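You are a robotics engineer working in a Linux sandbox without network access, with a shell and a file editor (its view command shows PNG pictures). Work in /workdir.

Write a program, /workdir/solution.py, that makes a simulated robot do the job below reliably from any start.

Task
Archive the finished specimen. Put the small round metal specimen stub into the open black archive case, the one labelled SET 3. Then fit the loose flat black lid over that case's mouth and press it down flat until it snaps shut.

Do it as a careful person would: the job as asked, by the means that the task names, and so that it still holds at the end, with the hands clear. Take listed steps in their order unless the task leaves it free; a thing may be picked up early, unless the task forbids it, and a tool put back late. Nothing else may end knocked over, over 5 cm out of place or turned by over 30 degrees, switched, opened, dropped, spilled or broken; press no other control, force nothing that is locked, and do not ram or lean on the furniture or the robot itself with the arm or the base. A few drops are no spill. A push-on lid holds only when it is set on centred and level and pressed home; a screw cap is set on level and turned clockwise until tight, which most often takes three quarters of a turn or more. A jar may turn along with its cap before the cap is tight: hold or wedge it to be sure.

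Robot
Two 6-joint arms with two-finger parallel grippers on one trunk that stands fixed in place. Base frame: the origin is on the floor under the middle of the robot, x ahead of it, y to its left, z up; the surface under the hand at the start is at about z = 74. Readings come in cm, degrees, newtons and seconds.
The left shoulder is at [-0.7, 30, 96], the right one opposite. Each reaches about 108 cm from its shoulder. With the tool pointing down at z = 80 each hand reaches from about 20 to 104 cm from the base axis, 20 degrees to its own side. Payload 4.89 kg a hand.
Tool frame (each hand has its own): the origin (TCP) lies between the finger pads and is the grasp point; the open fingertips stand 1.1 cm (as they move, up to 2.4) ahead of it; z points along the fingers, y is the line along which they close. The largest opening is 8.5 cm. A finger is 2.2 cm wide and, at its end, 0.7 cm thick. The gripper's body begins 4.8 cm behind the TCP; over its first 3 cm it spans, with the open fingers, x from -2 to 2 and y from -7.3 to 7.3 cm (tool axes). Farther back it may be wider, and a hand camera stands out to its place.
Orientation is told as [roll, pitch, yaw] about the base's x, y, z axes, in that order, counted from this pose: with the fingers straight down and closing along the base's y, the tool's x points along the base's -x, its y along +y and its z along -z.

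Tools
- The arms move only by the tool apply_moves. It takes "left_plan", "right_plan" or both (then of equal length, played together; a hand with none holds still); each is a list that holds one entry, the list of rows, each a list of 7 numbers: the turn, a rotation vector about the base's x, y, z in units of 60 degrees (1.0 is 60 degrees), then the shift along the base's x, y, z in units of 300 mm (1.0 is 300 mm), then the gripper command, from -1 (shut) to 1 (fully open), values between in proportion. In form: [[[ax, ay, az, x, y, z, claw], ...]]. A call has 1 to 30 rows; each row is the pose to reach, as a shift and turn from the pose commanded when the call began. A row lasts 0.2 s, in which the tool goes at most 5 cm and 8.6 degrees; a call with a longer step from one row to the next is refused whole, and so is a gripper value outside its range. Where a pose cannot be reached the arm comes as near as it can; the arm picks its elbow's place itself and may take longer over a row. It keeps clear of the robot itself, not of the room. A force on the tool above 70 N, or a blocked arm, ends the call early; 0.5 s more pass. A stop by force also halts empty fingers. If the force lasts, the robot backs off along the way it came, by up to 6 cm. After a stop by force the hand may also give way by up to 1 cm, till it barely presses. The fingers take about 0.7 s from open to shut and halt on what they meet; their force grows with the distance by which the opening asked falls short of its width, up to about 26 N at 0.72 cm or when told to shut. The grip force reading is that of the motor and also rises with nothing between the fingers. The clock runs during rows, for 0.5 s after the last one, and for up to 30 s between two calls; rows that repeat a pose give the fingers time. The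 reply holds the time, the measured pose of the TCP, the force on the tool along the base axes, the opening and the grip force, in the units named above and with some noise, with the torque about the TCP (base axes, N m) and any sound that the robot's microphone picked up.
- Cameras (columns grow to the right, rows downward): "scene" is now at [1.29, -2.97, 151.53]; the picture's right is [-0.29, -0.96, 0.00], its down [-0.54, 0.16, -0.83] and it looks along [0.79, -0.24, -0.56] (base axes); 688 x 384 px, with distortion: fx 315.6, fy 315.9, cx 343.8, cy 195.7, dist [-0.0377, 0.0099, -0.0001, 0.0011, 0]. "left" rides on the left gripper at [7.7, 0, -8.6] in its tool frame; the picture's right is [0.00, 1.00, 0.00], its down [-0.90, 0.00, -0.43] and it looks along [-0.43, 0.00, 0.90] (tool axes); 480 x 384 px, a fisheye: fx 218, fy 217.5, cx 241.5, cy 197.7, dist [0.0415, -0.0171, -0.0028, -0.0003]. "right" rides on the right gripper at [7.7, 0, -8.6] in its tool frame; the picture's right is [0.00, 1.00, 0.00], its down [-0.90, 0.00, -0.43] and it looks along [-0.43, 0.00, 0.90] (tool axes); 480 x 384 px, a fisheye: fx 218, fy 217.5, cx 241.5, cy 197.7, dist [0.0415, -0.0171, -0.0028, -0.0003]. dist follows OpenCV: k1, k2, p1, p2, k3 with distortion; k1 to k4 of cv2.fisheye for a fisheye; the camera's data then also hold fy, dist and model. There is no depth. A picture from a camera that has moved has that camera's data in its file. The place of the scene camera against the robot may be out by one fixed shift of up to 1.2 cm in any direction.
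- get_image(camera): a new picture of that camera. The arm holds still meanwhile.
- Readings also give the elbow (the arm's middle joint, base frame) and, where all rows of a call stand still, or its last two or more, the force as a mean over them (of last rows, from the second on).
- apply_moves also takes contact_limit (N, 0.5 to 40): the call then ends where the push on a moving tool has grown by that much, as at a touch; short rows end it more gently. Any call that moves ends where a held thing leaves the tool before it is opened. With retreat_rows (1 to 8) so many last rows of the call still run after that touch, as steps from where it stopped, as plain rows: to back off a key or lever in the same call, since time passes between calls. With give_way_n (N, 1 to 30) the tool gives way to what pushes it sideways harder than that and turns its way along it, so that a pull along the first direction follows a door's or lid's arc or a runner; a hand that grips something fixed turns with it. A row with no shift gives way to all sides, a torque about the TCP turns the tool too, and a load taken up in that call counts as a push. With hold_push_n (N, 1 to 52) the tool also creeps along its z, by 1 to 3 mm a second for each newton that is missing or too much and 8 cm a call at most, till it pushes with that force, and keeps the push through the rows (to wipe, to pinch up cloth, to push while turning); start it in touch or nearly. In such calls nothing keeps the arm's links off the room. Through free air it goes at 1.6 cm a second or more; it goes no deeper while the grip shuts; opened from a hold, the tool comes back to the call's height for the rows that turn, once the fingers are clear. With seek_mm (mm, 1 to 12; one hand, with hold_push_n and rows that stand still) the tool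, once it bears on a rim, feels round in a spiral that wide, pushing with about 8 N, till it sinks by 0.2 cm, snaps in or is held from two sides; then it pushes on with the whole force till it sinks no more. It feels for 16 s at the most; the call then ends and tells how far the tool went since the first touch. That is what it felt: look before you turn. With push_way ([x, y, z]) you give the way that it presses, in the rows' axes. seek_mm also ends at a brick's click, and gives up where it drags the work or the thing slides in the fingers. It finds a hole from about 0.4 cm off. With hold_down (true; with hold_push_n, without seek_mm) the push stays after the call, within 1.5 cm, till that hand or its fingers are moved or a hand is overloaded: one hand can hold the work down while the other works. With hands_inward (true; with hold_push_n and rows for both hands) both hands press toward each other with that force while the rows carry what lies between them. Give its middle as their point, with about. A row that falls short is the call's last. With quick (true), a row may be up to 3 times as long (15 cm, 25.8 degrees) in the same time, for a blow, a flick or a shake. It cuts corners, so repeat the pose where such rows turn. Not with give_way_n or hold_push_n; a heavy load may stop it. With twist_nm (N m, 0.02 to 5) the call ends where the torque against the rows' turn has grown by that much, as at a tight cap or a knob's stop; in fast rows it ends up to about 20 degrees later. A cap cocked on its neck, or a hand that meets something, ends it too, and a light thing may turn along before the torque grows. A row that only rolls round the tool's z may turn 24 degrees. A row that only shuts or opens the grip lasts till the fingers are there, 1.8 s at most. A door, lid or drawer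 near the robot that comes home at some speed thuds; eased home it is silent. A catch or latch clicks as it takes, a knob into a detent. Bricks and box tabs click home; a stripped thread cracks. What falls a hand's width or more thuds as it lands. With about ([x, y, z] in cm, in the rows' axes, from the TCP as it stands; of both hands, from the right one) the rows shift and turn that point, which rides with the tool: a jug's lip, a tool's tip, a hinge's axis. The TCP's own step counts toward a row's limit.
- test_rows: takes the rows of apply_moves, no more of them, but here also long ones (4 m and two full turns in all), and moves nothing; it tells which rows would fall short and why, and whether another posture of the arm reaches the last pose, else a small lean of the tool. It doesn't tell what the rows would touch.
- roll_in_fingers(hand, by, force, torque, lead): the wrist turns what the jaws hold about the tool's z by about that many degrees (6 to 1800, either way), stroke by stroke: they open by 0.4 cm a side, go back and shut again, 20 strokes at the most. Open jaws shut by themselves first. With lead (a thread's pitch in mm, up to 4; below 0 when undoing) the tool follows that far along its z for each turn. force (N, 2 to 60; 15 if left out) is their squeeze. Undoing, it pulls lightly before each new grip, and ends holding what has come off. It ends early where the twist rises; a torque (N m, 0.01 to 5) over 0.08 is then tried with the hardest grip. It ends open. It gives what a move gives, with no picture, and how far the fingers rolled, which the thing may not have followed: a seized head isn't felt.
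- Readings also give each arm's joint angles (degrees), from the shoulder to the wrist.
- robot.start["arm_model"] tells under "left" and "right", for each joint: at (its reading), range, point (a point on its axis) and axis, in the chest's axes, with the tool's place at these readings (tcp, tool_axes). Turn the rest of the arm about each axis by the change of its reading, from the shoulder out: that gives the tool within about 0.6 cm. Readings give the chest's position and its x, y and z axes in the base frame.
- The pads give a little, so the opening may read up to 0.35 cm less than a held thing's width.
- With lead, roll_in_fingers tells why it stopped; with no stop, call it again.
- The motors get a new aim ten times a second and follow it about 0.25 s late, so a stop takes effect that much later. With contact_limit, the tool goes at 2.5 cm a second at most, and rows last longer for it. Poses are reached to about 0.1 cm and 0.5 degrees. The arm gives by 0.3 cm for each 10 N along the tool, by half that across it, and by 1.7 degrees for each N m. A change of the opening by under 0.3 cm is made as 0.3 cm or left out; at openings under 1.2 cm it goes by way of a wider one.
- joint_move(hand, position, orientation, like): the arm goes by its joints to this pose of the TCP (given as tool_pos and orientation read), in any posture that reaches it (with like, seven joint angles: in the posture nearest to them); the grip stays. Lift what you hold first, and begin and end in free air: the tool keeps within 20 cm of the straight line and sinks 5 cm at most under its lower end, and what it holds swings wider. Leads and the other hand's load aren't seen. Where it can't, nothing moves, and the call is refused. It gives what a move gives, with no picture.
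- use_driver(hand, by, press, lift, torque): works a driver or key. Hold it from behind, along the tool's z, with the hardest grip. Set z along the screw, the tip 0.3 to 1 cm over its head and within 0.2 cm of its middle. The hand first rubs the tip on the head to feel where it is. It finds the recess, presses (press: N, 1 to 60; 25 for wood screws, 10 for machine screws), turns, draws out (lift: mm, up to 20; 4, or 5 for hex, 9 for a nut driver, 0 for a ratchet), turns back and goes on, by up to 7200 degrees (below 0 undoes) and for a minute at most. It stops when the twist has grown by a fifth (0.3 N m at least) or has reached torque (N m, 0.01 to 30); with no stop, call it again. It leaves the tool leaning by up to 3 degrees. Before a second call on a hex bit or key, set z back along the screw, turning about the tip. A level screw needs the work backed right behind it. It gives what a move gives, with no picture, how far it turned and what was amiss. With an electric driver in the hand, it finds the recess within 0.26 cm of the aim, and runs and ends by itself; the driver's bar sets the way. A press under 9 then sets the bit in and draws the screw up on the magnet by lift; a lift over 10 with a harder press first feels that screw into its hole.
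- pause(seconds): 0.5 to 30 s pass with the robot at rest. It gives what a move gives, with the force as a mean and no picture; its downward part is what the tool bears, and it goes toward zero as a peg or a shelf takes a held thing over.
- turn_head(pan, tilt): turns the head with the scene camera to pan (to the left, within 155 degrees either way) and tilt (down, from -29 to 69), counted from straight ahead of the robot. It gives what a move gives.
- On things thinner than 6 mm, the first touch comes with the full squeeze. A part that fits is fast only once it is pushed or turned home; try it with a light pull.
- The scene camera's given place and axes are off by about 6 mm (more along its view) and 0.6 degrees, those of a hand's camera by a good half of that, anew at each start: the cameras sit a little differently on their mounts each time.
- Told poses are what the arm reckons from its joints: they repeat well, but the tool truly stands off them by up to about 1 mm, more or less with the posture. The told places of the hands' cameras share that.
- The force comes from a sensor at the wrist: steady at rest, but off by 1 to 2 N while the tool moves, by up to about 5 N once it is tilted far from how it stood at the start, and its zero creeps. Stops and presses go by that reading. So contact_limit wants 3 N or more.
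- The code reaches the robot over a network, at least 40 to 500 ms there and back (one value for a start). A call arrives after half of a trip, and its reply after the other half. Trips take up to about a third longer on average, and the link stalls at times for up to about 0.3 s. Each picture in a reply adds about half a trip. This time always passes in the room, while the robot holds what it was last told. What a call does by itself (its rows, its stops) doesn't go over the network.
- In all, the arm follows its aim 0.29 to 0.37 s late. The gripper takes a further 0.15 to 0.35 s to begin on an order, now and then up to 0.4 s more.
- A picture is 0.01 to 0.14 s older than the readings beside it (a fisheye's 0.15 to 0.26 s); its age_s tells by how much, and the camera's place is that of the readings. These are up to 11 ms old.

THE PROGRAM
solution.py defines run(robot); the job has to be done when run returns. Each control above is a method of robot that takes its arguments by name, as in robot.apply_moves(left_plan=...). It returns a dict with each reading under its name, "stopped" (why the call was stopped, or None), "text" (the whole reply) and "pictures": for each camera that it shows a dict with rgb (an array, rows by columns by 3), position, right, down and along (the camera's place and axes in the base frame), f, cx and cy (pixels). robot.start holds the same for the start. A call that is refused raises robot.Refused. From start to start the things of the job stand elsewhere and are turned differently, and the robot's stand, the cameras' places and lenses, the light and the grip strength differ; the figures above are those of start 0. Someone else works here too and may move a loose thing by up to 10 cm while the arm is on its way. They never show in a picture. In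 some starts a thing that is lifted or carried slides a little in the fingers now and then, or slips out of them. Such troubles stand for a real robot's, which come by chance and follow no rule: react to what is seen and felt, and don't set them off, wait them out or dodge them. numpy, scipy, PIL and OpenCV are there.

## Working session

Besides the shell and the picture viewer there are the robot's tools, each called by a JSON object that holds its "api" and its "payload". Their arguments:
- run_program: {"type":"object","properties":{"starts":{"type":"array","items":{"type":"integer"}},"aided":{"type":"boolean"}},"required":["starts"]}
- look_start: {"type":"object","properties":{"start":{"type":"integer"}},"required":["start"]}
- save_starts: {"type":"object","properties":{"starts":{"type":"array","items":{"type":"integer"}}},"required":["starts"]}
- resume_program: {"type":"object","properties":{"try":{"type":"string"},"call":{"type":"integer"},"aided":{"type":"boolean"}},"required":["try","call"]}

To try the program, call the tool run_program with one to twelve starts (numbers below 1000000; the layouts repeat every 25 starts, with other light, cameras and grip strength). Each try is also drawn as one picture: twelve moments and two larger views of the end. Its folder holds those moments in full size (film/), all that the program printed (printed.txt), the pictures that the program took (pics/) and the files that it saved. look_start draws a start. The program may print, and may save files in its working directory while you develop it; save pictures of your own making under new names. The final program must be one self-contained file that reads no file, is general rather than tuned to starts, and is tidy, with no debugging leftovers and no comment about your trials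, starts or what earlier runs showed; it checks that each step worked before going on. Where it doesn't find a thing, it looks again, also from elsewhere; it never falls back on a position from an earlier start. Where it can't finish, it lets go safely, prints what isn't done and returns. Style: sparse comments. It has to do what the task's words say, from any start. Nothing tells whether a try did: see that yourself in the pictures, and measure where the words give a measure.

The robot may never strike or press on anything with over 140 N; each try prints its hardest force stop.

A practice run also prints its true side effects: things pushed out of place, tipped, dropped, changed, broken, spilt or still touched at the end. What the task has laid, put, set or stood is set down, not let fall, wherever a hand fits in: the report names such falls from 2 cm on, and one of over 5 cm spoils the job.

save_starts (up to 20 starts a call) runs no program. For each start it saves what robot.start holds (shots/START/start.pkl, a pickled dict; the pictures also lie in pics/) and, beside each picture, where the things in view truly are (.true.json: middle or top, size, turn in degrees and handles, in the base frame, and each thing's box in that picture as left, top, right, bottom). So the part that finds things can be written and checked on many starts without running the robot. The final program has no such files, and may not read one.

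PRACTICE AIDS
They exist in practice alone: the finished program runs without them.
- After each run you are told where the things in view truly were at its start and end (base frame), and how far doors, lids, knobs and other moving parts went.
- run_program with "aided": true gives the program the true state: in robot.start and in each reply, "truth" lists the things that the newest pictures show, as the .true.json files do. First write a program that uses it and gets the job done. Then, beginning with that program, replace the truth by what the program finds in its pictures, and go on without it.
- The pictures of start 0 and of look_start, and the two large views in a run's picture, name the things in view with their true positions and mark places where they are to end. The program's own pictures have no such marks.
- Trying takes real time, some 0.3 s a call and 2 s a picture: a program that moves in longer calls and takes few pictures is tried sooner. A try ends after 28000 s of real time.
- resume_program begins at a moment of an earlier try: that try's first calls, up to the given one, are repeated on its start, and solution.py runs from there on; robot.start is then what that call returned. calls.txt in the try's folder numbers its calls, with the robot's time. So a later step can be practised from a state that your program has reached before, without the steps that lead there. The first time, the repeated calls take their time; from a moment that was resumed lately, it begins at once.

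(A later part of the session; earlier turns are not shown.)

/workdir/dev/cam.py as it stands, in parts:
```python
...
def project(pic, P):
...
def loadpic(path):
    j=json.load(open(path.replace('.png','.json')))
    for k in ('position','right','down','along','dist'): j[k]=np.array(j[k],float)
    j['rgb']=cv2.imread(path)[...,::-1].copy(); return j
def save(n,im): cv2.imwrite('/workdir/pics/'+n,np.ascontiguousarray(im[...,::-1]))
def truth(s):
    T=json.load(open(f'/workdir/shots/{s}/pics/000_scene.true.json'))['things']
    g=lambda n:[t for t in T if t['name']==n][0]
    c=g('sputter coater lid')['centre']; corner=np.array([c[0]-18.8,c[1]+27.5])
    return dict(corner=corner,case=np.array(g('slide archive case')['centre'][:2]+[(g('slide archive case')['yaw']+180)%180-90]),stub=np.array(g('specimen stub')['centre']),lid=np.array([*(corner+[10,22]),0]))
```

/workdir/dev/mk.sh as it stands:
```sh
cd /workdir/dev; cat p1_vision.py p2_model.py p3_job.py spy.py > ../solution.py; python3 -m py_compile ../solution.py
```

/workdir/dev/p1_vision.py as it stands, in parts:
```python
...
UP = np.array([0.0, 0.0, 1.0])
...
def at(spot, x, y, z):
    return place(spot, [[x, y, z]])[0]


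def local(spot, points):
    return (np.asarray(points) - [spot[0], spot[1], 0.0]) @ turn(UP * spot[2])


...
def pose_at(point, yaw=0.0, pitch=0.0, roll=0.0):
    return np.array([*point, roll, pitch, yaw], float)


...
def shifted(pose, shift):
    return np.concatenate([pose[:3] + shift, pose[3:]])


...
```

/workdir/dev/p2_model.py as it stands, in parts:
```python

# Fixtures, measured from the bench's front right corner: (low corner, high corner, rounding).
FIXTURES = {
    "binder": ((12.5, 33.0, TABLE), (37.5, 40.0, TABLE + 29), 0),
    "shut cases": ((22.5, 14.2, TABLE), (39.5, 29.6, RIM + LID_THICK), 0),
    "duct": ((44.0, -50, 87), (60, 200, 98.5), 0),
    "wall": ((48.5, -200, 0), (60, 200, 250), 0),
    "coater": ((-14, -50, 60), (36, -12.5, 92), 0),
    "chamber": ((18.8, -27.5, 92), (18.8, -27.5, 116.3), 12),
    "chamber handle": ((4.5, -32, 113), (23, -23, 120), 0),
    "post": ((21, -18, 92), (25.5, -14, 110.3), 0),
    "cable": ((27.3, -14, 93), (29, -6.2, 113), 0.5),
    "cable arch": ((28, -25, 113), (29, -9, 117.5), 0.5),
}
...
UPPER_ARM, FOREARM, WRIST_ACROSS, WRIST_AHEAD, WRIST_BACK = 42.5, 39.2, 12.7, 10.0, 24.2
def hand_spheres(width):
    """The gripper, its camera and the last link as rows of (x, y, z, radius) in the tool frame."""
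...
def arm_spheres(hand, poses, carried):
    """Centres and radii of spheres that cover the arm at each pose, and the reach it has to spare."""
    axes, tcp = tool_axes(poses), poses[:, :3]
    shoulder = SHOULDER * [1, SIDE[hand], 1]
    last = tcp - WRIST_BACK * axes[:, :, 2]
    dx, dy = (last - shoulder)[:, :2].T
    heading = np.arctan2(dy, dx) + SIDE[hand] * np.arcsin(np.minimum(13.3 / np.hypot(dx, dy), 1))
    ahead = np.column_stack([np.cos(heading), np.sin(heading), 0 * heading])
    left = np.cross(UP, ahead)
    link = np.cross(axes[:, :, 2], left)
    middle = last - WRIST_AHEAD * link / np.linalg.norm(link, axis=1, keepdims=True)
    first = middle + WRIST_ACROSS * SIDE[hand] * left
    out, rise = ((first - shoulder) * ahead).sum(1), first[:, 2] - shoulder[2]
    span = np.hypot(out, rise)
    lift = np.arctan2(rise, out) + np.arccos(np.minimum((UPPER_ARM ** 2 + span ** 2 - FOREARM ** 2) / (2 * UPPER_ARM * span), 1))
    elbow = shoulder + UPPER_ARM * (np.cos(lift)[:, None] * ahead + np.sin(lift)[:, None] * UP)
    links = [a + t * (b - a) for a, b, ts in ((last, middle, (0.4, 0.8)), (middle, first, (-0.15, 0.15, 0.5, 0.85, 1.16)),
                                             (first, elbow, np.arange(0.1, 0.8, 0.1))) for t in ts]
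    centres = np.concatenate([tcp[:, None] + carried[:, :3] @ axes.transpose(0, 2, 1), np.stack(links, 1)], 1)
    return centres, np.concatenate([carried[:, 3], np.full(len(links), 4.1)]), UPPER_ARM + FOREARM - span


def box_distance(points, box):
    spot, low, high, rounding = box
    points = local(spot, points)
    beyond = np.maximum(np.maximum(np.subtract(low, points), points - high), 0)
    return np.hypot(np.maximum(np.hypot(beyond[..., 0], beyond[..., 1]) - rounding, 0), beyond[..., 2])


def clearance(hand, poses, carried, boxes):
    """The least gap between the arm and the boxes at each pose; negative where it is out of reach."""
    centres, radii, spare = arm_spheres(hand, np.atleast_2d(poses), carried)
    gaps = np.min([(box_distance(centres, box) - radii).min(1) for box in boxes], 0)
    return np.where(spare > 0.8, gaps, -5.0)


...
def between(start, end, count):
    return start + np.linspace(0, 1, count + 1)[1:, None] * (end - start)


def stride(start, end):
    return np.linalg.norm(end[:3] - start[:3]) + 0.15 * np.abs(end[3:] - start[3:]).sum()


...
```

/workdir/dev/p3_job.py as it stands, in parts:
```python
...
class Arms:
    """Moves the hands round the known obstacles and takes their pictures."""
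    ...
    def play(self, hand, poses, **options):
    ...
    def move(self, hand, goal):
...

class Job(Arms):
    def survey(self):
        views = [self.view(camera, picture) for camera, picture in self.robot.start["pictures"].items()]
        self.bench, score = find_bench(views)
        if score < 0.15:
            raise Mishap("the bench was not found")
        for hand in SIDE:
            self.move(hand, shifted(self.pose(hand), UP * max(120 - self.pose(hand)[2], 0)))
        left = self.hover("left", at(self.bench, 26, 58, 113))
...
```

View /workdir/pics/o.png

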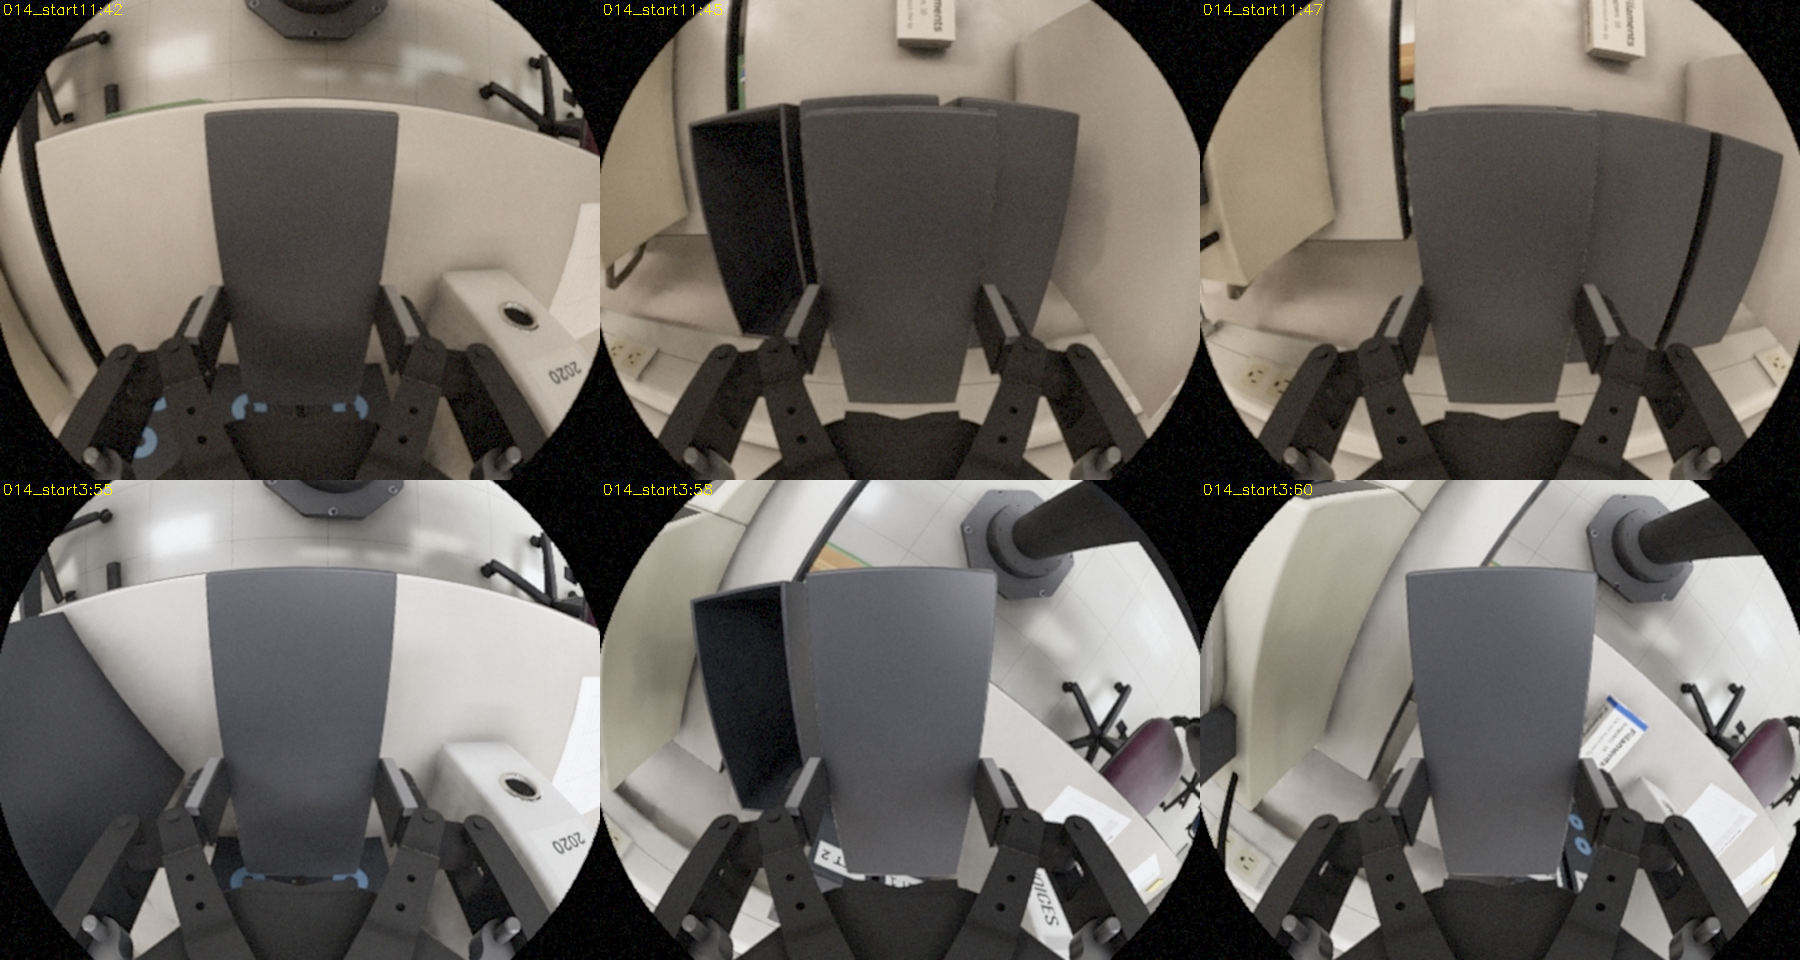

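```bash
cd /workdir/dev; cat > t3.py <<'E'
exec(open('p1_vision.py').read()); exec(open('p2_model.py').read())
import pickle
np.set_printoptions(precision=1,suppress=True)
r=pickle.load(open('../runs/014_start11/rec.pkl','rb'))
g=r[29][2]; print(g['text'])
am=r[0][2]['arm_model']['right']
print(am)
pose=np.array([*g['right_tool_pos'],*g['right_orientation']])
for bench in ([49,-27,0],[49.1,-27.9,0]):
    bench=np.array(bench,float)
    c,rad,sp=arm_spheres('right',pose[None],hand_spheres(2.4))
    for n,b in FIXTURES.items():
        d=box_distance(c[0],(bench,*b))-rad; print(n,round(d.min(),1),d.argmin()-len(hand_spheres(2.4)),local(bench,c[0][d.argmin()]))
print(local(np.array([49,-27,0.]),c[0][len(hand_spheres(2.4)):]))
print(r[28][2]['right_tool_pos'], np.array(r[29][1]['right_plan'][0])[[0,-1]]*[60,60,60,30,30,30,1])
E
python3 t3.py; ls ../runs/014_start11/film
```

```text
time_s: 68.7
left_tool_pos: [61.13, 44.06, 114.0]
left_orientation: [0.2, 0.3, -0.1]
left_contact_force: [0.1, 0.0, 0.2]
left_wrist_torque: [0.01, -0.01, -0.03]
left_width: 8.51
left_gripper_force: 0.1
left_joint angles: [-16.1, 6.0, 0.0, 84.1, 89.8, 90.3, -16.2]
left_elbow: [10.41, 42.48, 138.29]
right_tool_pos: [79.48, -16.86, 86.93]
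right_orientation: [-8.2, -0.1, 89.9]
right_contact_force: [0.9, 0.7, -0.4]
right_wrist_torque: [-0.12, 0.14, 0.0]
right_width: 2.44
right_gripper_force: 30.3
right_joint angles: [9.3, 42.0, 0.0, 75.4, 125.5, 91.2, -80.7]
right_elbow: [34.0, -36.71, 127.62]
right joints allow a turn about the tool's z of: [250.0, -90.0]
the right forearm leant on something, up to 77 N
chest position: [0.02, 0.01, 96.01]
chest axes: [[1.0, 0.0001, -0.0002], [-0.0001, 1.0, 0.0], [0.0002, 0.0, 1.0]]
head pan, tilt: [-15.4, 53.1]
hardest press of base, trunk or arm so far: 74 N
stops so far: 1
stopped in row 25 (right hand): the arm was blocked (forearm on something outside); the commanded pose is now the measured one
{'at': [1.37, -1.49, 0.0, 88.91, 87.45, 89.99, 1.38], 'range': [[-170.0, 170.0], [-95.0, 112.0], [0.0, 0.0], [2.0, 164.0], [-66.0, 273.0], [-170.0, 170.0], [-175.0, 175.0]], 'point': [[6.0, -42.0, 0.0], [5.67, -28.2, 0.0], [5.67, -28.2, 0.0], [4.88, -41.33, 42.49], [44.03, -40.39, 44.25], [43.72, -27.7, 44.25], [53.72, -27.46, 34.26]], 'axis': [[0.0, 0.0, 1.0], [-0.0239, 0.9997, 0.0], [0.0, 0.0, 0.0], [-0.0239, 0.9997, 0.0], [0.0239, -0.9997, 0.0], [-0.9997, -0.0239, -0.0005], [0.0005, 0.0002, -1.0]], 'slides': [False, False, False, False, False, False, False], 'tcp': [53.73, -27.45, 20.05], 'tool_axes': [[-1.0, 0.0002, -0.0005], [0.0002, 1.0, 0.0002], [0.0005, 0.0002, -1.0]]}
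binder 18.9 -5 [28.8 10.1 98.3]
shut cases 2.2 -18 [25.  10.1 91.5]
duct 7.7 -9 [34.4 10.1 92.9]
wall 12.2 -9 [34.4 10.1 92.9]
coater 12.7 -7 [29.1  1.8 96.6]
chamber 5.4 6 [ 19.7  -6.  109.5]
chamber handle 11.9 11 [  2.2  -7.2 118.5]
post 4.0 6 [ 19.7  -6.  109.5]
cable 3.0 6 [ 19.7  -6.  109.5]
cable arch 4.9 6 [ 19.7  -6.  109.5]
binder 18.0 -5 [28.7 11.  98.3]
shut cases 1.3 -18 [24.9 11.  91.5]
duct 7.8 -9 [34.3 11.  92.9]
wall 12.3 -9 [34.3 11.  92.9]
coater 13.5 -7 [29.   2.7 96.6]
chamber 6.3 6 [ 19.6  -5.1 109.5]
chamber handle 12.8 11 [  2.1  -6.3 118.5]
post 4.9 6 [ 19.6  -5.1 109.5]
cable 3.2 6 [ 19.6  -5.1 109.5]
cable arch 5.3 6 [ 19.6  -5.1 109.5]
[[ 23.1   9.5 110.3]
 [ 19.2   8.8 109.8]
 [ 16.9  10.4 109.5]
 [ 17.6   6.6 109.5]
 [ 18.3   2.2 109.5]
 [ 19.   -2.2 109.5]
 [ 19.7  -6.  109.5]
 [ 15.9  -4.7 111.3]
 [ 12.5  -5.3 113.1]
 [  9.1  -5.9 114.9]
 [  5.7  -6.6 116.7]
 [  2.2  -7.2 118.5]
 [ -1.2  -7.8 120.3]
 [ -4.6  -8.4 122.1]]
[78.97, -17.4, 97.35] [[  0.    0.   -0.    0.1  -0.   -0.5  -1. ]
 [  0.2   0.2  -0.4   1.7  -0.  -11.9  -1. ]]
00_0s.png
01_12s.png
02_20s.png
03_35s.png
04_41s.png
05_55s.png
06_61s.png
07_77s.png
08_84s.png
09_98s.png
10_104s.png
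11_112s.png
```

```bash
cd /workdir/dev; cat > e7.py <<'E'
import numpy as np, pickle
def run(robot):
    out={}
    out['s1']=robot.get_image(camera='scene')['pictures']['scene']
    def go(hand, rot, shift, n):
        rows=[[*(np.array(rot)/60*(i+1)/n),*(np.array(shift)/30*(i+1)/n),1.0] for i in range(n)]
        return robot.apply_moves(**{hand+'_plan':[rows]})
    g=go('left',(-70,0,0),(0,-22,4),20); print(g['left_tool_pos'],g['left_orientation'],g['stopped'])
    out['l1']=robot.get_image(camera='left')['pictures']['left']
    g=go('left',(0,0,0),(12,0,6),10); print(g['left_tool_pos'],g['left_orientation'],g['stopped'])
    out['l2']=robot.get_image(camera='left')['pictures']['left']
    pickle.dump(out,open('out.pkl','wb'))
E
cp e7.py ../solution.py
```

```text
(no output)
```

{"api": "resume_program", "payload": {"try": "014_start11", "call": 29}}

```text
start 11: the program ran to its end; ended at 77 s after 5 calls; force stops 0; side effects: stub g4 is still touched; picture: runs/015_start11/film.png
truly, at the start (base frame, cm): specimen stub middle [57.6, 19.4, 74.9], turned 45.0 degrees; slide archive case middle [80.0, -17.4, 83.2], turned -90.0 degrees; sputter coater lid middle [67.8, -54.5, 115.4], turned to -0.0 degrees (shut 0.0, open 88.0); sputter coater power switch middle [49.3, -45.0, 88.5], turned to -0.0 degrees (shut 0.0, open 36.0); ring binder middle [74.0, 9.5, 88.5], turned -90.0 degrees; slide archive case lid middle [80.0, -9.2, 92.7], turned -90.0 degrees; sputter coater timer knob middle [49.7, -57.0, 88.0], turned to 0.0 degrees (shut 0.0, open 180.0); slide archive case lid middle [80.0, -1.0, 92.7], turned -90.0 degrees; sputter coater pump button middle [41.7, -48.0, 80.7], slid to -0.0 (shut 0.0, open 0.3); slide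 archive case lid middle [59.0, -5.0, 77.8], turned -90.0 degrees
truly, at the end (base frame, cm): slide archive case middle [80.0, -17.4, 83.2], turned -90.0 degrees; slide archive case middle [80.0, -9.2, 83.2], turned -90.0 degrees; slide archive case lid middle [80.0, -9.2, 92.7], turned -90.0 degrees; slide archive case middle [80.0, -1.0, 83.2], turned -90.0 degrees; slide archive case lid middle [80.0, -1.0, 92.7], turned -90.0 degrees; slide archive case lid middle [59.0, -5.0, 77.8], turned -90.0 degrees; filament box middle [59.0, -5.0, 75.7], turned 0.0 degrees; ring binder middle [74.0, 9.5, 88.5], turned -90.0 degrees
truly, parts that move: sputter coater lid turns from 0 (shut) to 88 (open) degrees: -0 at the start, -0 to -0 on the way, -0 at the end; sputter coater power switch turns from 0 (shut) to 36 (open) degrees: -0 at the start, -0 to -0 on the way, -0 at the end; sputter coater timer knob turns from 0 (shut) to 180 (open) degrees: 0 at the start, 0 to 0 on the way, 0 at the end; sputter coater pump button slides from 0 (shut) to 3 (open) mm: -0 at the start, -0 to -0 on the way, -0 at the end; plastic tower top drawer slides from 0 (shut) to 260 (open) mm: 0 at the start, 0 to 0 on the way, 0 at the end
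[61.08, 22.11, 117.99] [-69.7, 0.0, -0.2] None
[73.07, 21.99, 123.99] [-69.6, 0.0, -0.3] None
```

```bash
cd /workdir/dev; cat > room4.py <<'E'
exec(open('p1_vision.py').read()); exec(open('p2_model.py').read())
from cam import *
import itertools
o=pickle.load(open('../runs/015_start11/out.pkl','rb'))
bench=np.array([49,-27,0.])
def box(im,p,lo,hi,col,s=2):
    c=np.array(list(itertools.product(*zip(lo,hi))),float)+[bench[0],bench[1],0]
    for i in range(8):
        for j in range(i):
            if bin(i^j).count('1')==1:
                cv2.polylines(im,[np.round(project(p,np.linspace(c[i],c[j],20))*s+.5).astype(np.int32)],False,col,1)
ims=[]
for k,p in o.items():
    im=cv2.resize((255*(p['rgb']/255.)**.7).astype(np.uint8),None,fx=2,fy=2,interpolation=cv2.INTER_CUBIC)
    for n in ('post','cable','cable arch'): box(im,p,*FIXTURES[n][:2],(255,0,0))
    ims.append(im[:,200:900] if k=='s1' else im[:,180:780])
save('o.png',np.hstack(ims))
E
python3 room4.py
```

```text
(no output)
```

View /workdir/pics/o.png

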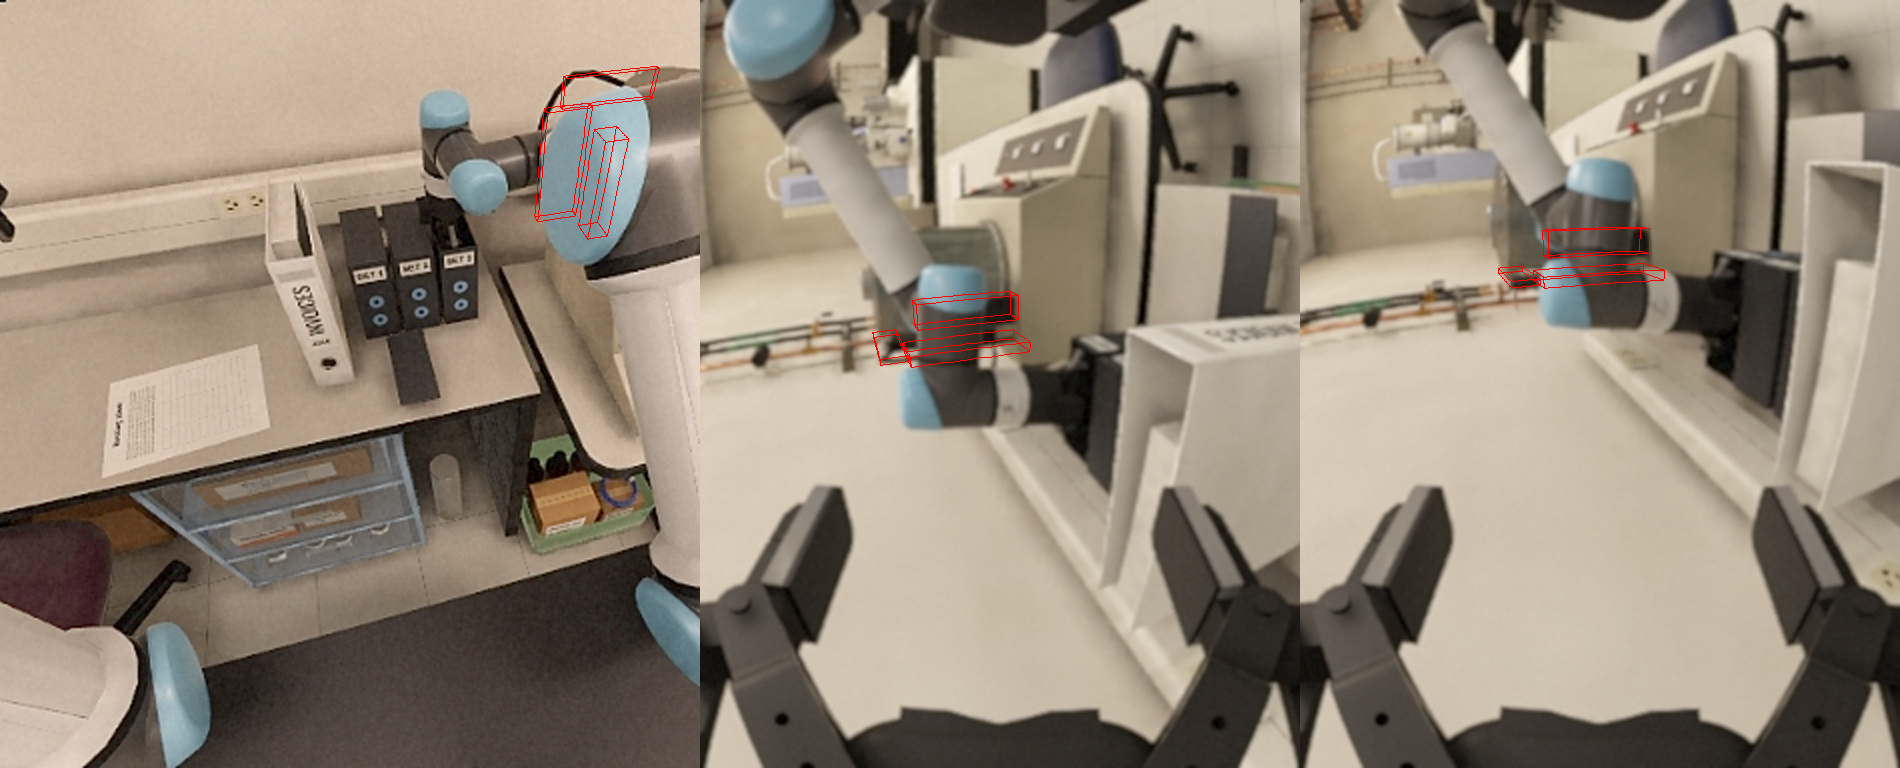

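```bash
cd /workdir/dev; cat > e8.py <<'E'
import pickle
def run(robot):
    A=Arms(robot); A.bench=np.array([49,-27,0.]); out=[]
    def pic(c): out.append(robot.get_image(camera=c)['pictures'][c])
    pic('scene')
    A.move('right',pose_at(at(A.bench,5,10,126)))
    for p,yaw,pitch in (((5,-5,128),0,-15),((14,8,122),-60,-20),((24,10,120),-90,-25),((32,8,122),-110,-20),((24,-2,130),-90,0),((10,14,112),-50,-35)):
        A.move('right',pose_at(at(A.bench,*p),yaw,pitch)); pic('right'); print(A.pose('right'))
    pickle.dump(out,open('out.pkl','wb'))
E
python3 - <<'E'
s=open('p3_job.py').read(); s=s[:s.index('class Job')]
open('../solution.py','w').write(open('p1_vision.py').read()+open('p2_model.py').read()+s+open('e8.py').read())
E
```

```text
(no output)
```

{"api": "resume_program", "payload": {"try": "014_start11", "call": 3}}

```text
start 11: the program crashed; ended at 18 s after 9 calls; force stops 0; side effects: none; picture: runs/016_start11/film.png
truly, at the start (base frame, cm): specimen stub middle [57.6, 19.4, 74.9], turned 45.0 degrees; slide archive case middle [80.0, -17.4, 83.2], turned -90.0 degrees; sputter coater lid middle [67.8, -54.5, 115.4], turned to -0.0 degrees (shut 0.0, open 88.0); sputter coater power switch middle [49.3, -45.0, 88.5], turned to -0.0 degrees (shut 0.0, open 36.0); ring binder middle [74.0, 9.5, 88.5], turned -90.0 degrees; slide archive case lid middle [80.0, -9.2, 92.7], turned -90.0 degrees; sputter coater timer knob middle [49.7, -57.0, 88.0], turned to 0.0 degrees (shut 0.0, open 180.0); slide archive case lid middle [80.0, -1.0, 92.7], turned -90.0 degrees; sputter coater pump button middle [41.7, -48.0, 80.7], slid to -0.0 (shut 0.0, open 0.3); slide archive case lid middle [59.0, -5.0, 77.8], turned -90.0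 degrees
truly, at the end (base frame, cm): specimen stub middle [57.6, 19.4, 74.9], turned 45.0 degrees; slide archive case middle [80.0, -17.4, 83.2], turned -90.0 degrees; slide archive case lid middle [80.0, -9.2, 92.7], turned -90.0 degrees; ring binder middle [74.0, 9.5, 88.5], turned -90.0 degrees; slide archive case lid middle [80.0, -1.0, 92.7], turned -90.0 degrees; sputter coater lid middle [67.8, -54.5, 115.4], turned to -0.0 degrees (shut 0.0, open 88.0); slide archive case middle [80.0, -9.2, 83.2], turned -90.0 degrees; printed sheet middle [64.0, 37.0, 74.0], its own corners [[54.7, 22.0, 74.1], [76.2, 24.2, 74.0], [73.3, 52.0, 74.0], [51.8, 49.7, 74.0]], 100% lying open; slide archive case middle [80.0, -1.0, 83.2], turned -90.0 degrees
truly, parts that move: sputter coater lid turns from 0 (shut) to 88 (open) degrees: -0 at the start, -0 to -0 on the way, -0 at the end; sputter coater power switch turns from 0 (shut) to 36 (open) degrees: -0 at the start, -0 to -0 on the way, -0 at the end; sputter coater timer knob turns from 0 (shut) to 180 (open) degrees: 0 at the start, 0 to 0 on the way, 0 at the end; sputter coater pump button slides from 0 (shut) to 3 (open) mm: -0 at the start, -0 to -0 on the way, -0 at the end
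[ 5.4010e+01 -3.2010e+01  1.2802e+02 -1.0000e-01 -1.5000e+01 -2.0000e-01]
[ 63.02 -19.01 122.     0.   -20.   -59.6 ]
[ 72.93 -17.03 120.     0.2  -24.9  -90.  ]
Traceback (most recent call last):
  File "solution.py", line 530, in run
    A.move('right',pose_at(at(A.bench,*p),yaw,pitch)); pic('right'); print(A.pose('right'))
    ~~~~~~^^^^^^^^^^^^^^^^^^^^^^^^^^^^^^^^^^^^^^^^^^^
  File "solution.py", line 477, in move
    raise Mishap(f"the {hand} arm did not get where it was sent")
<run_path>.Mishap: the right arm did not get where it was sent
```

```bash
cd /workdir/dev; sed -e 's/015_start11/016_start11/; s/for k,p in o.items():/for k,p in enumerate(o[1:]):/; s/ims.append(im\[:,200:900\].*/ims.append(cv2.resize(im,(640,512)))/; s/save(.*/save("o.png",np.vstack([np.hstack(ims[:3]),np.hstack(ims[3:])]))/' room4.py > room5.py; python3 room5.py
```

```text
Traceback (most recent call last):
  File "/workdir/dev/room5.py", line 4, in <module>
    o=pickle.load(open('../runs/016_start11/out.pkl','rb'))
                  ~~~~^^^^^^^^^^^^^^^^^^^^^^^^^^^^^^^^^^^^
FileNotFoundError: [Errno 2] No such file or directory: '../runs/016_start11/out.pkl'
```

View /workdir/pics/o.png

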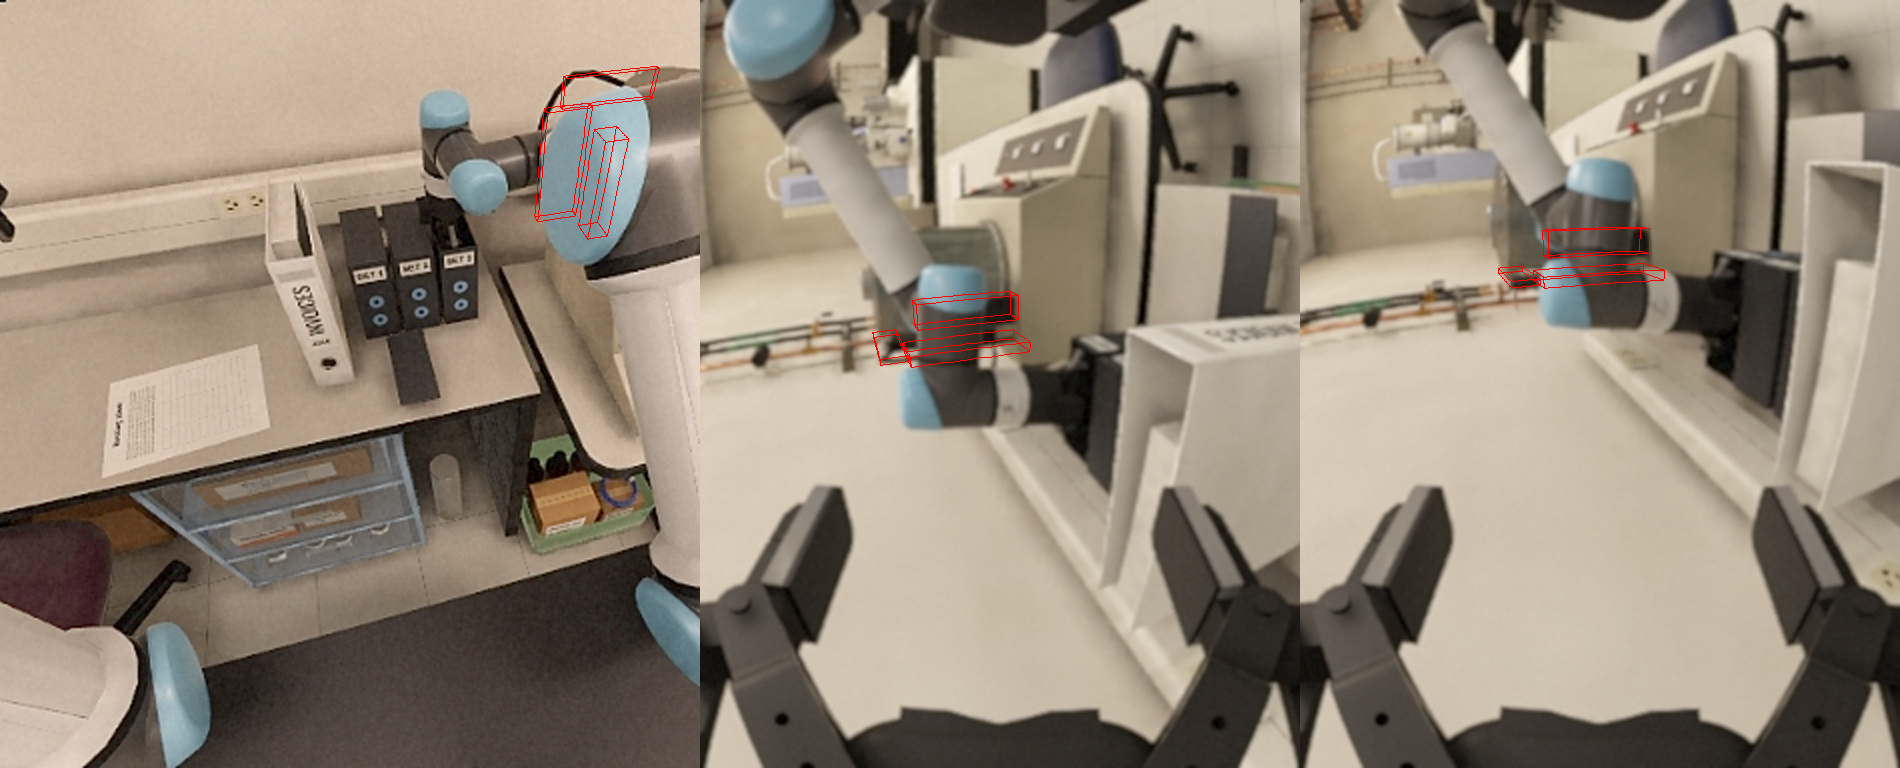

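```bash
cd /workdir/dev; ls ../runs/016_start11/pics; cat ../runs/016_start11/calls.txt | tail -4; cat > room5.py <<'E'
exec(open('room4.py').read().split("o=pickle")[0]); exec('bench=np.array([49,-27,0.])\n'+'def box'+open('room4.py').read().split('def box')[1].split('ims=[]')[0])
import glob
P=[loadpic(f) for f in sorted(glob.glob('../runs/016_start11/pics/*right.png'))[-3:]]
ims=[]
for p in P:
    print(p['position']-[49,-27,0])
    im=cv2.resize((255*(p['rgb']/255.)**.7).astype(np.uint8),None,fx=2,fy=2,interpolation=cv2.INTER_CUBIC)
    for n in ('post','cable','cable arch'): box(im,p,*FIXTURES[n][:2],(255,0,0))
    ims.append(im[:640,160:800])
save('o.png',np.hstack(ims))
E
python3 room5.py
```

```text
005_scene.json
005_scene.png
008_right.json
008_right.png
011_right.json
011_right.png
013_right.json
013_right.png
9 14.3 s get_image
10 16.9 s apply_moves
11 17.0 s get_image
12 18.4 s apply_moves
[ -4.67  -4.95 134.39]
[  8.84  16.73 127.51]
[ 23.88  20.55 124.63]
```

View /workdir/pics/o.png

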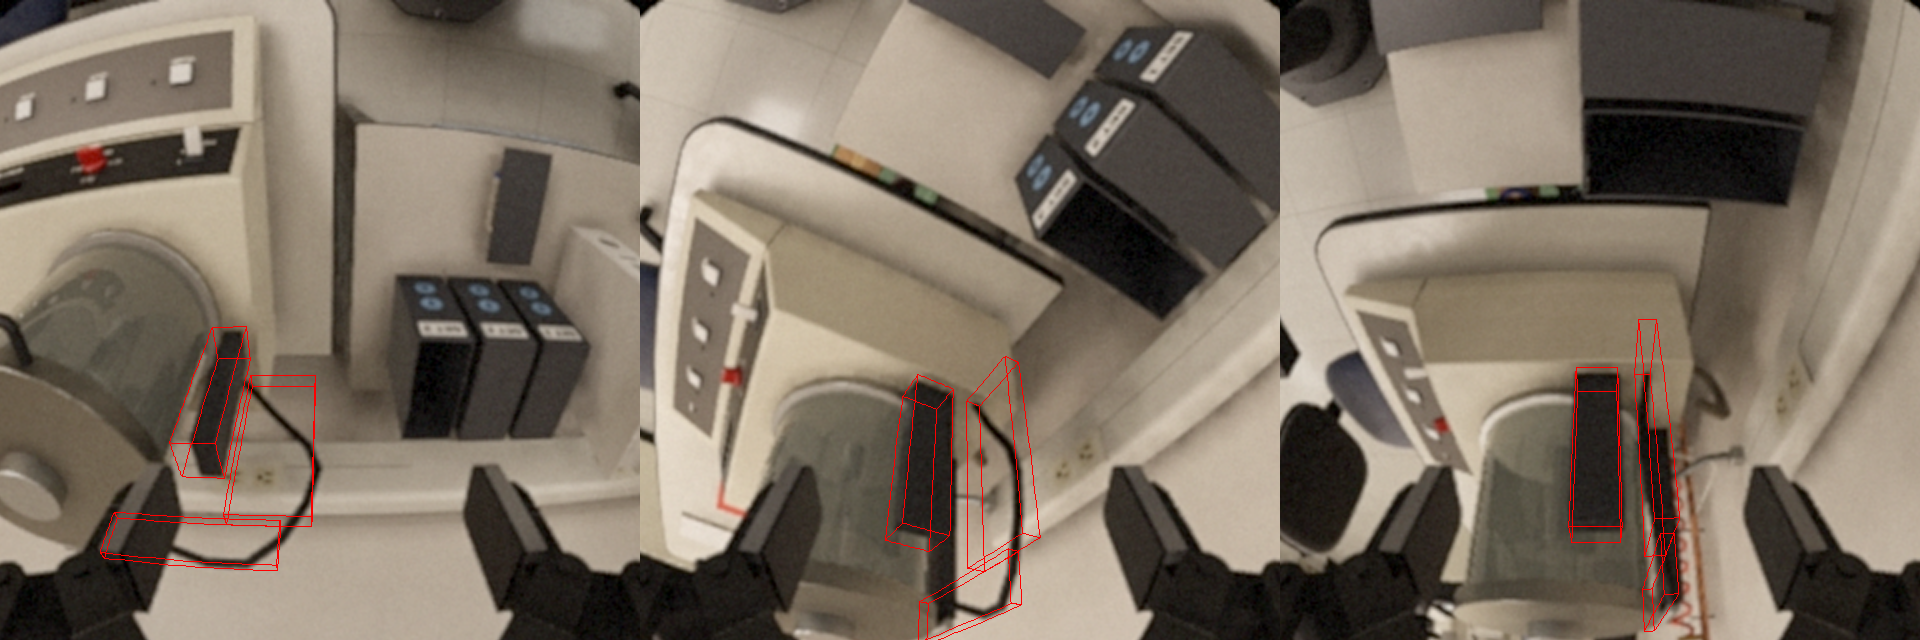

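```bash
cd /workdir/dev; cat > e9.py <<'E'
np.set_printoptions(precision=1,suppress=True)
def run(robot):
    A=Arms(robot); A.bench=np.array([44,-32,0.]); B=lambda *p: pose_at(at(A.bench,*p))
    A.opening['right']=3.0
    def probe(a,b):
        A.move('right',B(a[0],a[1],112)); A.move('right',B(*a)); a,b=B(*a),B(*b); last=a
        for p in between(a,b,int(stride(a,b)/0.6)):
            A.play('right',np.array([p])); q=A.pose('right'); t=A.state['text']
            if 'leant' in t or A.state['stopped'] or np.linalg.norm((q-p)[:3])>0.45:
                c,_,_=arm_spheres('right',q[None],np.zeros((0,4)))
                print('hit',local(A.bench,q[:3]),(q-p),'first',local(A.bench,c[0,5]),[l for l in t.split('\n') if 'leant' in l or 'stopped' in l],A.state['right_contact_force']); break
        else: print('free',local(A.bench,b[:3]))
        A.play('right',between(A.pose('right'),A.pose('right')+2*(a-b)/stride(a,b),2))
        A.move('right',a); A.move('right',shifted(a,UP*(112-a[2])))
    A.move('right',B(20,6,118))
    probe((24,6,85.3),(38,6,85.3))
    probe((24,6,85.3),(24,-3,85.3))
    probe((33.4,2.9,102),(33.4,2.9,85))
    probe((31,6,100),(31,6,82))
    probe((25.4,2.4,98),(25.4,2.4,83))
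E
cat > mke.py <<'E'
import sys
s=open('p3_job.py').read(); s=s[:s.index('class Job')]
open('../solution.py','w').write(open('p1_vision.py').read()+open('p2_model.py').read()+s+open(sys.argv[1]).read())
E
python3 mke.py e9.py
```

```text
(no output)
```

{"api": "run_program", "payload": {"starts": [13], "aided": true}}

```text
start 13: the program ran to its end; ended at 113 s after 93 calls; force stops 0; side effects: none; picture: runs/017_start13/film.png
truly, at the start (base frame, cm): specimen stub middle [86.3, 38.3, 74.9], turned -180.0 degrees; slide archive case middle [54.0, -25.2, 83.2], turned 74.0 degrees; sputter coater lid middle [62.8, -59.5, 115.4], turned to -0.0 degrees (shut 0.0, open 88.0); sputter coater power switch middle [44.3, -50.0, 88.5], turned to -0.0 degrees (shut 0.0, open 36.0); ring binder middle [69.0, 4.5, 88.5], turned -90.0 degrees; sputter coater timer knob middle [44.7, -62.0, 88.0], turned to 0.0 degrees (shut 0.0, open 180.0); slide archive case lid middle [75.0, -14.2, 92.7], turned -90.0 degrees; slide archive case lid middle [75.0, -6.0, 92.7], turned -90.0 degrees; sputter coater pump button middle [36.7, -53.0, 80.7], slid to -0.0 (shut 0.0, open 0.3)
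truly, at the end (base frame, cm): specimen stub middle [86.3, 38.3, 74.9], turned -180.0 degrees; slide archive case middle [54.1, -25.3, 83.2], turned 75.0 degrees; slide archive case lid middle [75.0, -14.2, 92.7], turned -90.0 degrees; sputter coater lid middle [62.8, -59.5, 115.4], turned to -0.0 degrees (shut 0.0, open 88.0); slide archive case lid middle [75.0, -6.0, 92.7], turned -90.0 degrees; slide archive case middle [75.0, -14.2, 83.2], turned -90.0 degrees; slide archive case middle [75.0, -6.0, 83.2], turned -90.0 degrees; ring binder middle [69.0, 4.5, 88.5], turned -90.0 degrees; sputter coater power switch middle [44.3, -50.0, 88.5], turned to -0.0 degrees (shut 0.0, open 36.0); slide archive case lid middle [54.0, -10.0, 77.8], turned -90.0 degrees; filament box middle [54.0, -10.0, 75.7], turned 0.0 degrees
truly, parts that move: sputter coater lid turns from 0 (shut) to 88 (open) degrees: -0 at the start, -0 to -0 on the way, -0 at the end; sputter coater power switch turns from 0 (shut) to 36 (open) degrees: -0 at the start, -0 to -0 on the way, -0 at the end; sputter coater timer knob turns from 0 (shut) to 180 (open) degrees: 0 at the start, 0 to 0 on the way, 0 at the end; sputter coater pump button slides from 0 (shut) to 3 (open) mm: -0 at the start, -0 to -0 on the way, -0 at the end; sputter coater coat button slides from 0 (shut) to 3 (open) mm: -0 at the start, -0 to -0 on the way, -0 at the end
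hit [29.6  6.  85.3] [-0.4 -0.  -0.   0.1 -0.2 -0.2] first [ 20.   -5.2 109.4] ['the right forearm leant on something, up to 59 N'] [-0.2, 0.2, 0.0]
hit [24.  -0.5 85.3] [0.  0.1 0.  0.  0.2 0.3] first [ 13.4 -10.7 109.6] ['the right forearm leant on something, up to 5 N'] [0.4, 0.0, -0.1]
hit [33.4  2.9 96.8] [-0.  -0.   0.3  0.  -0.3 -0.3] first [ 23.2  -7.9 121. ] ['the right forearm leant on something, up to 15 N'] [0.0, -0.2, 0.1]
hit [31.   6.1 93. ] [-0.   0.1  0.2  0.1 -0.1  0.2] first [ 21.4  -5.2 117.2] ['the right forearm leant on something, up to 13 N'] [0.4, -0.3, 0.3]
hit [25.3  2.4 83.6] [-0.1 -0.   0.6 -0.3  1.6 -0.2] first [ 15.8  -8.2 108.1] [] [-0.3, -0.1, 21.6]
```

```bash
cd /workdir/dev; python3 - <<'E'
s=open('p2_model.py').read()
a=s.index('    links = [a + t'); b=s.index('def box_distance')
s=s[:a]+'''    covers = ((last, middle, (0.4, 0.8), 4.1), (middle, first, (-0.15, 0.15, 0.4, 1.16), 4.1),
              (middle, first, (0.65, 0.85), 7.0), (first, elbow, np.arange(0.1, 0.8, 0.1), 5.5))
    links, radii = zip(*[(a + t * (b - a), radius) for a, b, steps, radius in covers for t in steps])
    centres = np.concatenate([tcp[:, None] + carried[:, :3] @ axes.transpose(0, 2, 1), np.stack(links, 1)], 1)
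    return centres, np.concatenate([carried[:, 3], radii]), UPPER_ARM + FOREARM - span


'''+s[b:]
s=s.replace('''    "cable": ((27.3, -14, 93), (29, -6.2, 113), 0.5),
    "cable arch": ((28, -25, 113), (29, -9, 117.5), 0.5),''','''    "cable": ((27.3, -14, 93), (29, -6.2, 112), 0.5),
    "cable arch": ((28.3, -25, 112), (29, -9, 117.2), 0.5),''')
open('p2_model.py','w').write(s)
E
cat > t4.py <<'E'
exec(open('p1_vision.py').read()); exec(open('p2_model.py').read())
from cam import truth
np.set_printoptions(precision=1,suppress=True)
def show(tag,corner,p):
    bench=np.array([*corner,0.]); p=np.array(p,float); p[:2]+=corner
    print(tag,{n:round(float(clearance('right',p,np.zeros((0,4)),[(bench,*b)])[0]),1) for n,b in FIXTURES.items() if n[:2] in('ca','po','ch')})
show('hit014',(49,-27),(30.48,10.14,86.93,-8.2,0,90))
for p in ((29.6,6,85.3),(24,-.5,85.3),(33.4,2.9,96.8),(31,6.1,93)): show('hit',(44,-32),(*p,0,0,0))
show('free',(44,-32),(25.3,2.4,83.6,0,0,0)); show('free',(44,-27),(22.5,5.2,84.1,0,0,0)); show('free',(49,-27),(31.45,9.6,93.9,0,0,0)); show('free',(49,-27),(31.1,4.4,101.4,0,0,0))
for s in range(25):
    T=truth(s); bench=np.array([*T['corner'],0]); case=T['case']; fx=[(bench,*b) for n,b in FIXTURES.items() if n!='shut cases']
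    c=[clearance('right',pose_at(at(case,-d,0,94.0),case[2]),hand_spheres(7.7),fx)[0] for d in (0,1,2,3,4,5)]
    if c[0]<3: print(s,np.array(c))
E
python3 t4.py
```

```text
hit014 {'chamber': 5.4, 'chamber handle': 10.5, 'post': 4.0, 'cable': 1.7, 'cable arch': 4.3}
hit {'chamber': 2.3, 'chamber handle': 9.5, 'post': 0.8, 'cable': -0.2, 'cable arch': 2.0}
hit {'chamber': -2.0, 'chamber handle': 5.0, 'post': 1.3, 'cable': 4.8, 'cable arch': 7.5}
hit {'chamber': 2.3, 'chamber handle': 7.2, 'post': 5.3, 'cable': 2.6, 'cable arch': -1.0}
hit {'chamber': 2.6, 'chamber handle': 9.9, 'post': 4.3, 'cable': 0.5, 'cable arch': 0.4}
free {'chamber': -0.3, 'chamber handle': 7.3, 'post': 1.2, 'cable': 4.6, 'cable arch': 6.4}
free {'chamber': 1.5, 'chamber handle': 7.6, 'post': 3.3, 'cable': 6.0, 'cable arch': 7.7}
free {'chamber': 5.1, 'chamber handle': 10.1, 'post': 6.8, 'cable': 0.9, 'cable arch': 0.7}
free {'chamber': 5.7, 'chamber handle': 8.8, 'post': 9.8, 'cable': 7.4, 'cable arch': 3.4}
0 [0.9 1.6 2.2 2.9 3.5 4.3]
1 [2.1 2.4 2.5 2.7 2.9 3.1]
4 [1.8 1.7 1.7 1.8 1.9 2.1]
5 [-3.1 -2.2 -1.2 -0.2 -0.1 -0.1]
6 [1.2 1.8 2.4 3.1 3.8 4.6]
8 [2.8 3.1 3.5 4.  4.5 5. ]
10 [0.9 1.3 1.6 2.  2.5 3. ]
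11 [1.1 1.7 2.3 3.  3.7 4.4]
14 [2.  2.3 2.6 3.  3.5 3.9]
22 [1.8 2.4 3.1 3.8 4.5 5.3]
```

```bash
cd /workdir/dev; python3 - <<'E'
s=open('p2_model.py').read()
a=s.index('    covers = ('); b=s.index('def clearance')
s=s[:a]+'''    covers = ((last, middle, (0.4, 0.8)), (middle, first, (-0.15, 0.15, 0.5, 0.85, 1.16)), (first, elbow, np.arange(0.1, 0.8, 0.1)))
    links = [a + t * (b - a) for a, b, steps in covers for t in steps]
    centres = np.concatenate([tcp[:, None] + carried[:, :3] @ axes.transpose(0, 2, 1), np.stack(links, 1)], 1)
    return centres, np.concatenate([carried[:, 3], np.full(len(links), 4.1)]), UPPER_ARM + FOREARM - span


def box_distance(points, box):
    spot, low, high, margin = box
    points = local(spot, points)
    return np.linalg.norm(np.maximum(np.maximum(np.subtract(low, points), points - high), 0), axis=-1) - margin


'''+s[b:]
a=s.index('    "chamber": ('); b=s.index('}\n\nSIDE')
s=s[:a]+'''    "chamber": ((18.8, -27.5, 92), (18.8, -27.5, 115), 11.3),
    "chamber handle": ((4.5, -32, 113), (23, -23, 120), 0),
    "post": ((21, -18, 92), (25.5, -14, 110.3), 1.5),
    "cable foot": ((27.8, -14, 93), (29, -10, 100), 3.5),
    "cable": ((27.3, -14, 104), (29, -6.2, 111), 3.7),
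    "cable arch": ((28.3, -25, 111), (29, -9, 116.5), 3.2),
'''+s[b:]
s=s.replace('high corner, rounding)','high corner, margin)')
open('p2_model.py','w').write(s)
E
python3 t4.py
```

```text
hit014 {'chamber': 6.1, 'chamber handle': 11.9, 'post': 2.5, 'cable foot': 5.5, 'cable': -0.2, 'cable arch': 1.9}
hit {'chamber': 3.0, 'chamber handle': 10.2, 'post': -0.7, 'cable foot': 4.6, 'cable': -0.7, 'cable arch': 0.9}
hit {'chamber': -1.3, 'chamber handle': 5.0, 'post': 2.3, 'cable foot': 8.1, 'cable': 1.6, 'cable arch': 4.8}
hit {'chamber': 2.0, 'chamber handle': 7.2, 'post': 5.3, 'cable foot': 13.9, 'cable': 3.0, 'cable arch': -0.6}
hit {'chamber': 3.4, 'chamber handle': 9.9, 'post': 2.9, 'cable foot': 10.7, 'cable': 0.6, 'cable arch': -0.6}
free {'chamber': 0.4, 'chamber handle': 7.9, 'post': 0.6, 'cable foot': 7.3, 'cable': 2.7, 'cable arch': 6.3}
free {'chamber': 2.2, 'chamber handle': 9.0, 'post': 2.0, 'cable foot': 8.3, 'cable': 5.3, 'cable arch': 7.0}
free {'chamber': 6.4, 'chamber handle': 11.5, 'post': 5.3, 'cable foot': 11.3, 'cable': 0.1, 'cable arch': -1.8}
free {'chamber': 4.4, 'chamber handle': 9.1, 'post': 10.0, 'cable foot': 18.6, 'cable': 7.6, 'cable arch': 3.6}
0 [-1.6 -0.8  0.1  1.   1.9  2.8]
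1 [1.6 1.8 1.9 2.2 2.6 3. ]
4 [2.1 2.1 2.3 2.5 2.6 2.8]
5 [-3.  -2.1 -1.1 -0.4 -0.4 -0.3]
6 [-1.3 -0.4  0.4  1.3  2.2  3.2]
8 [1.  1.6 2.3 3.  3.8 4.6]
10 [-0.7 -0.2  0.5  1.2  2.   2.8]
11 [-1.4 -0.6  0.3  1.2  2.1  3. ]
14 [1.6 2.2 2.8 3.5 4.2 4.7]
22 [-0.3  0.5  1.4  2.3  3.2  4.2]
```

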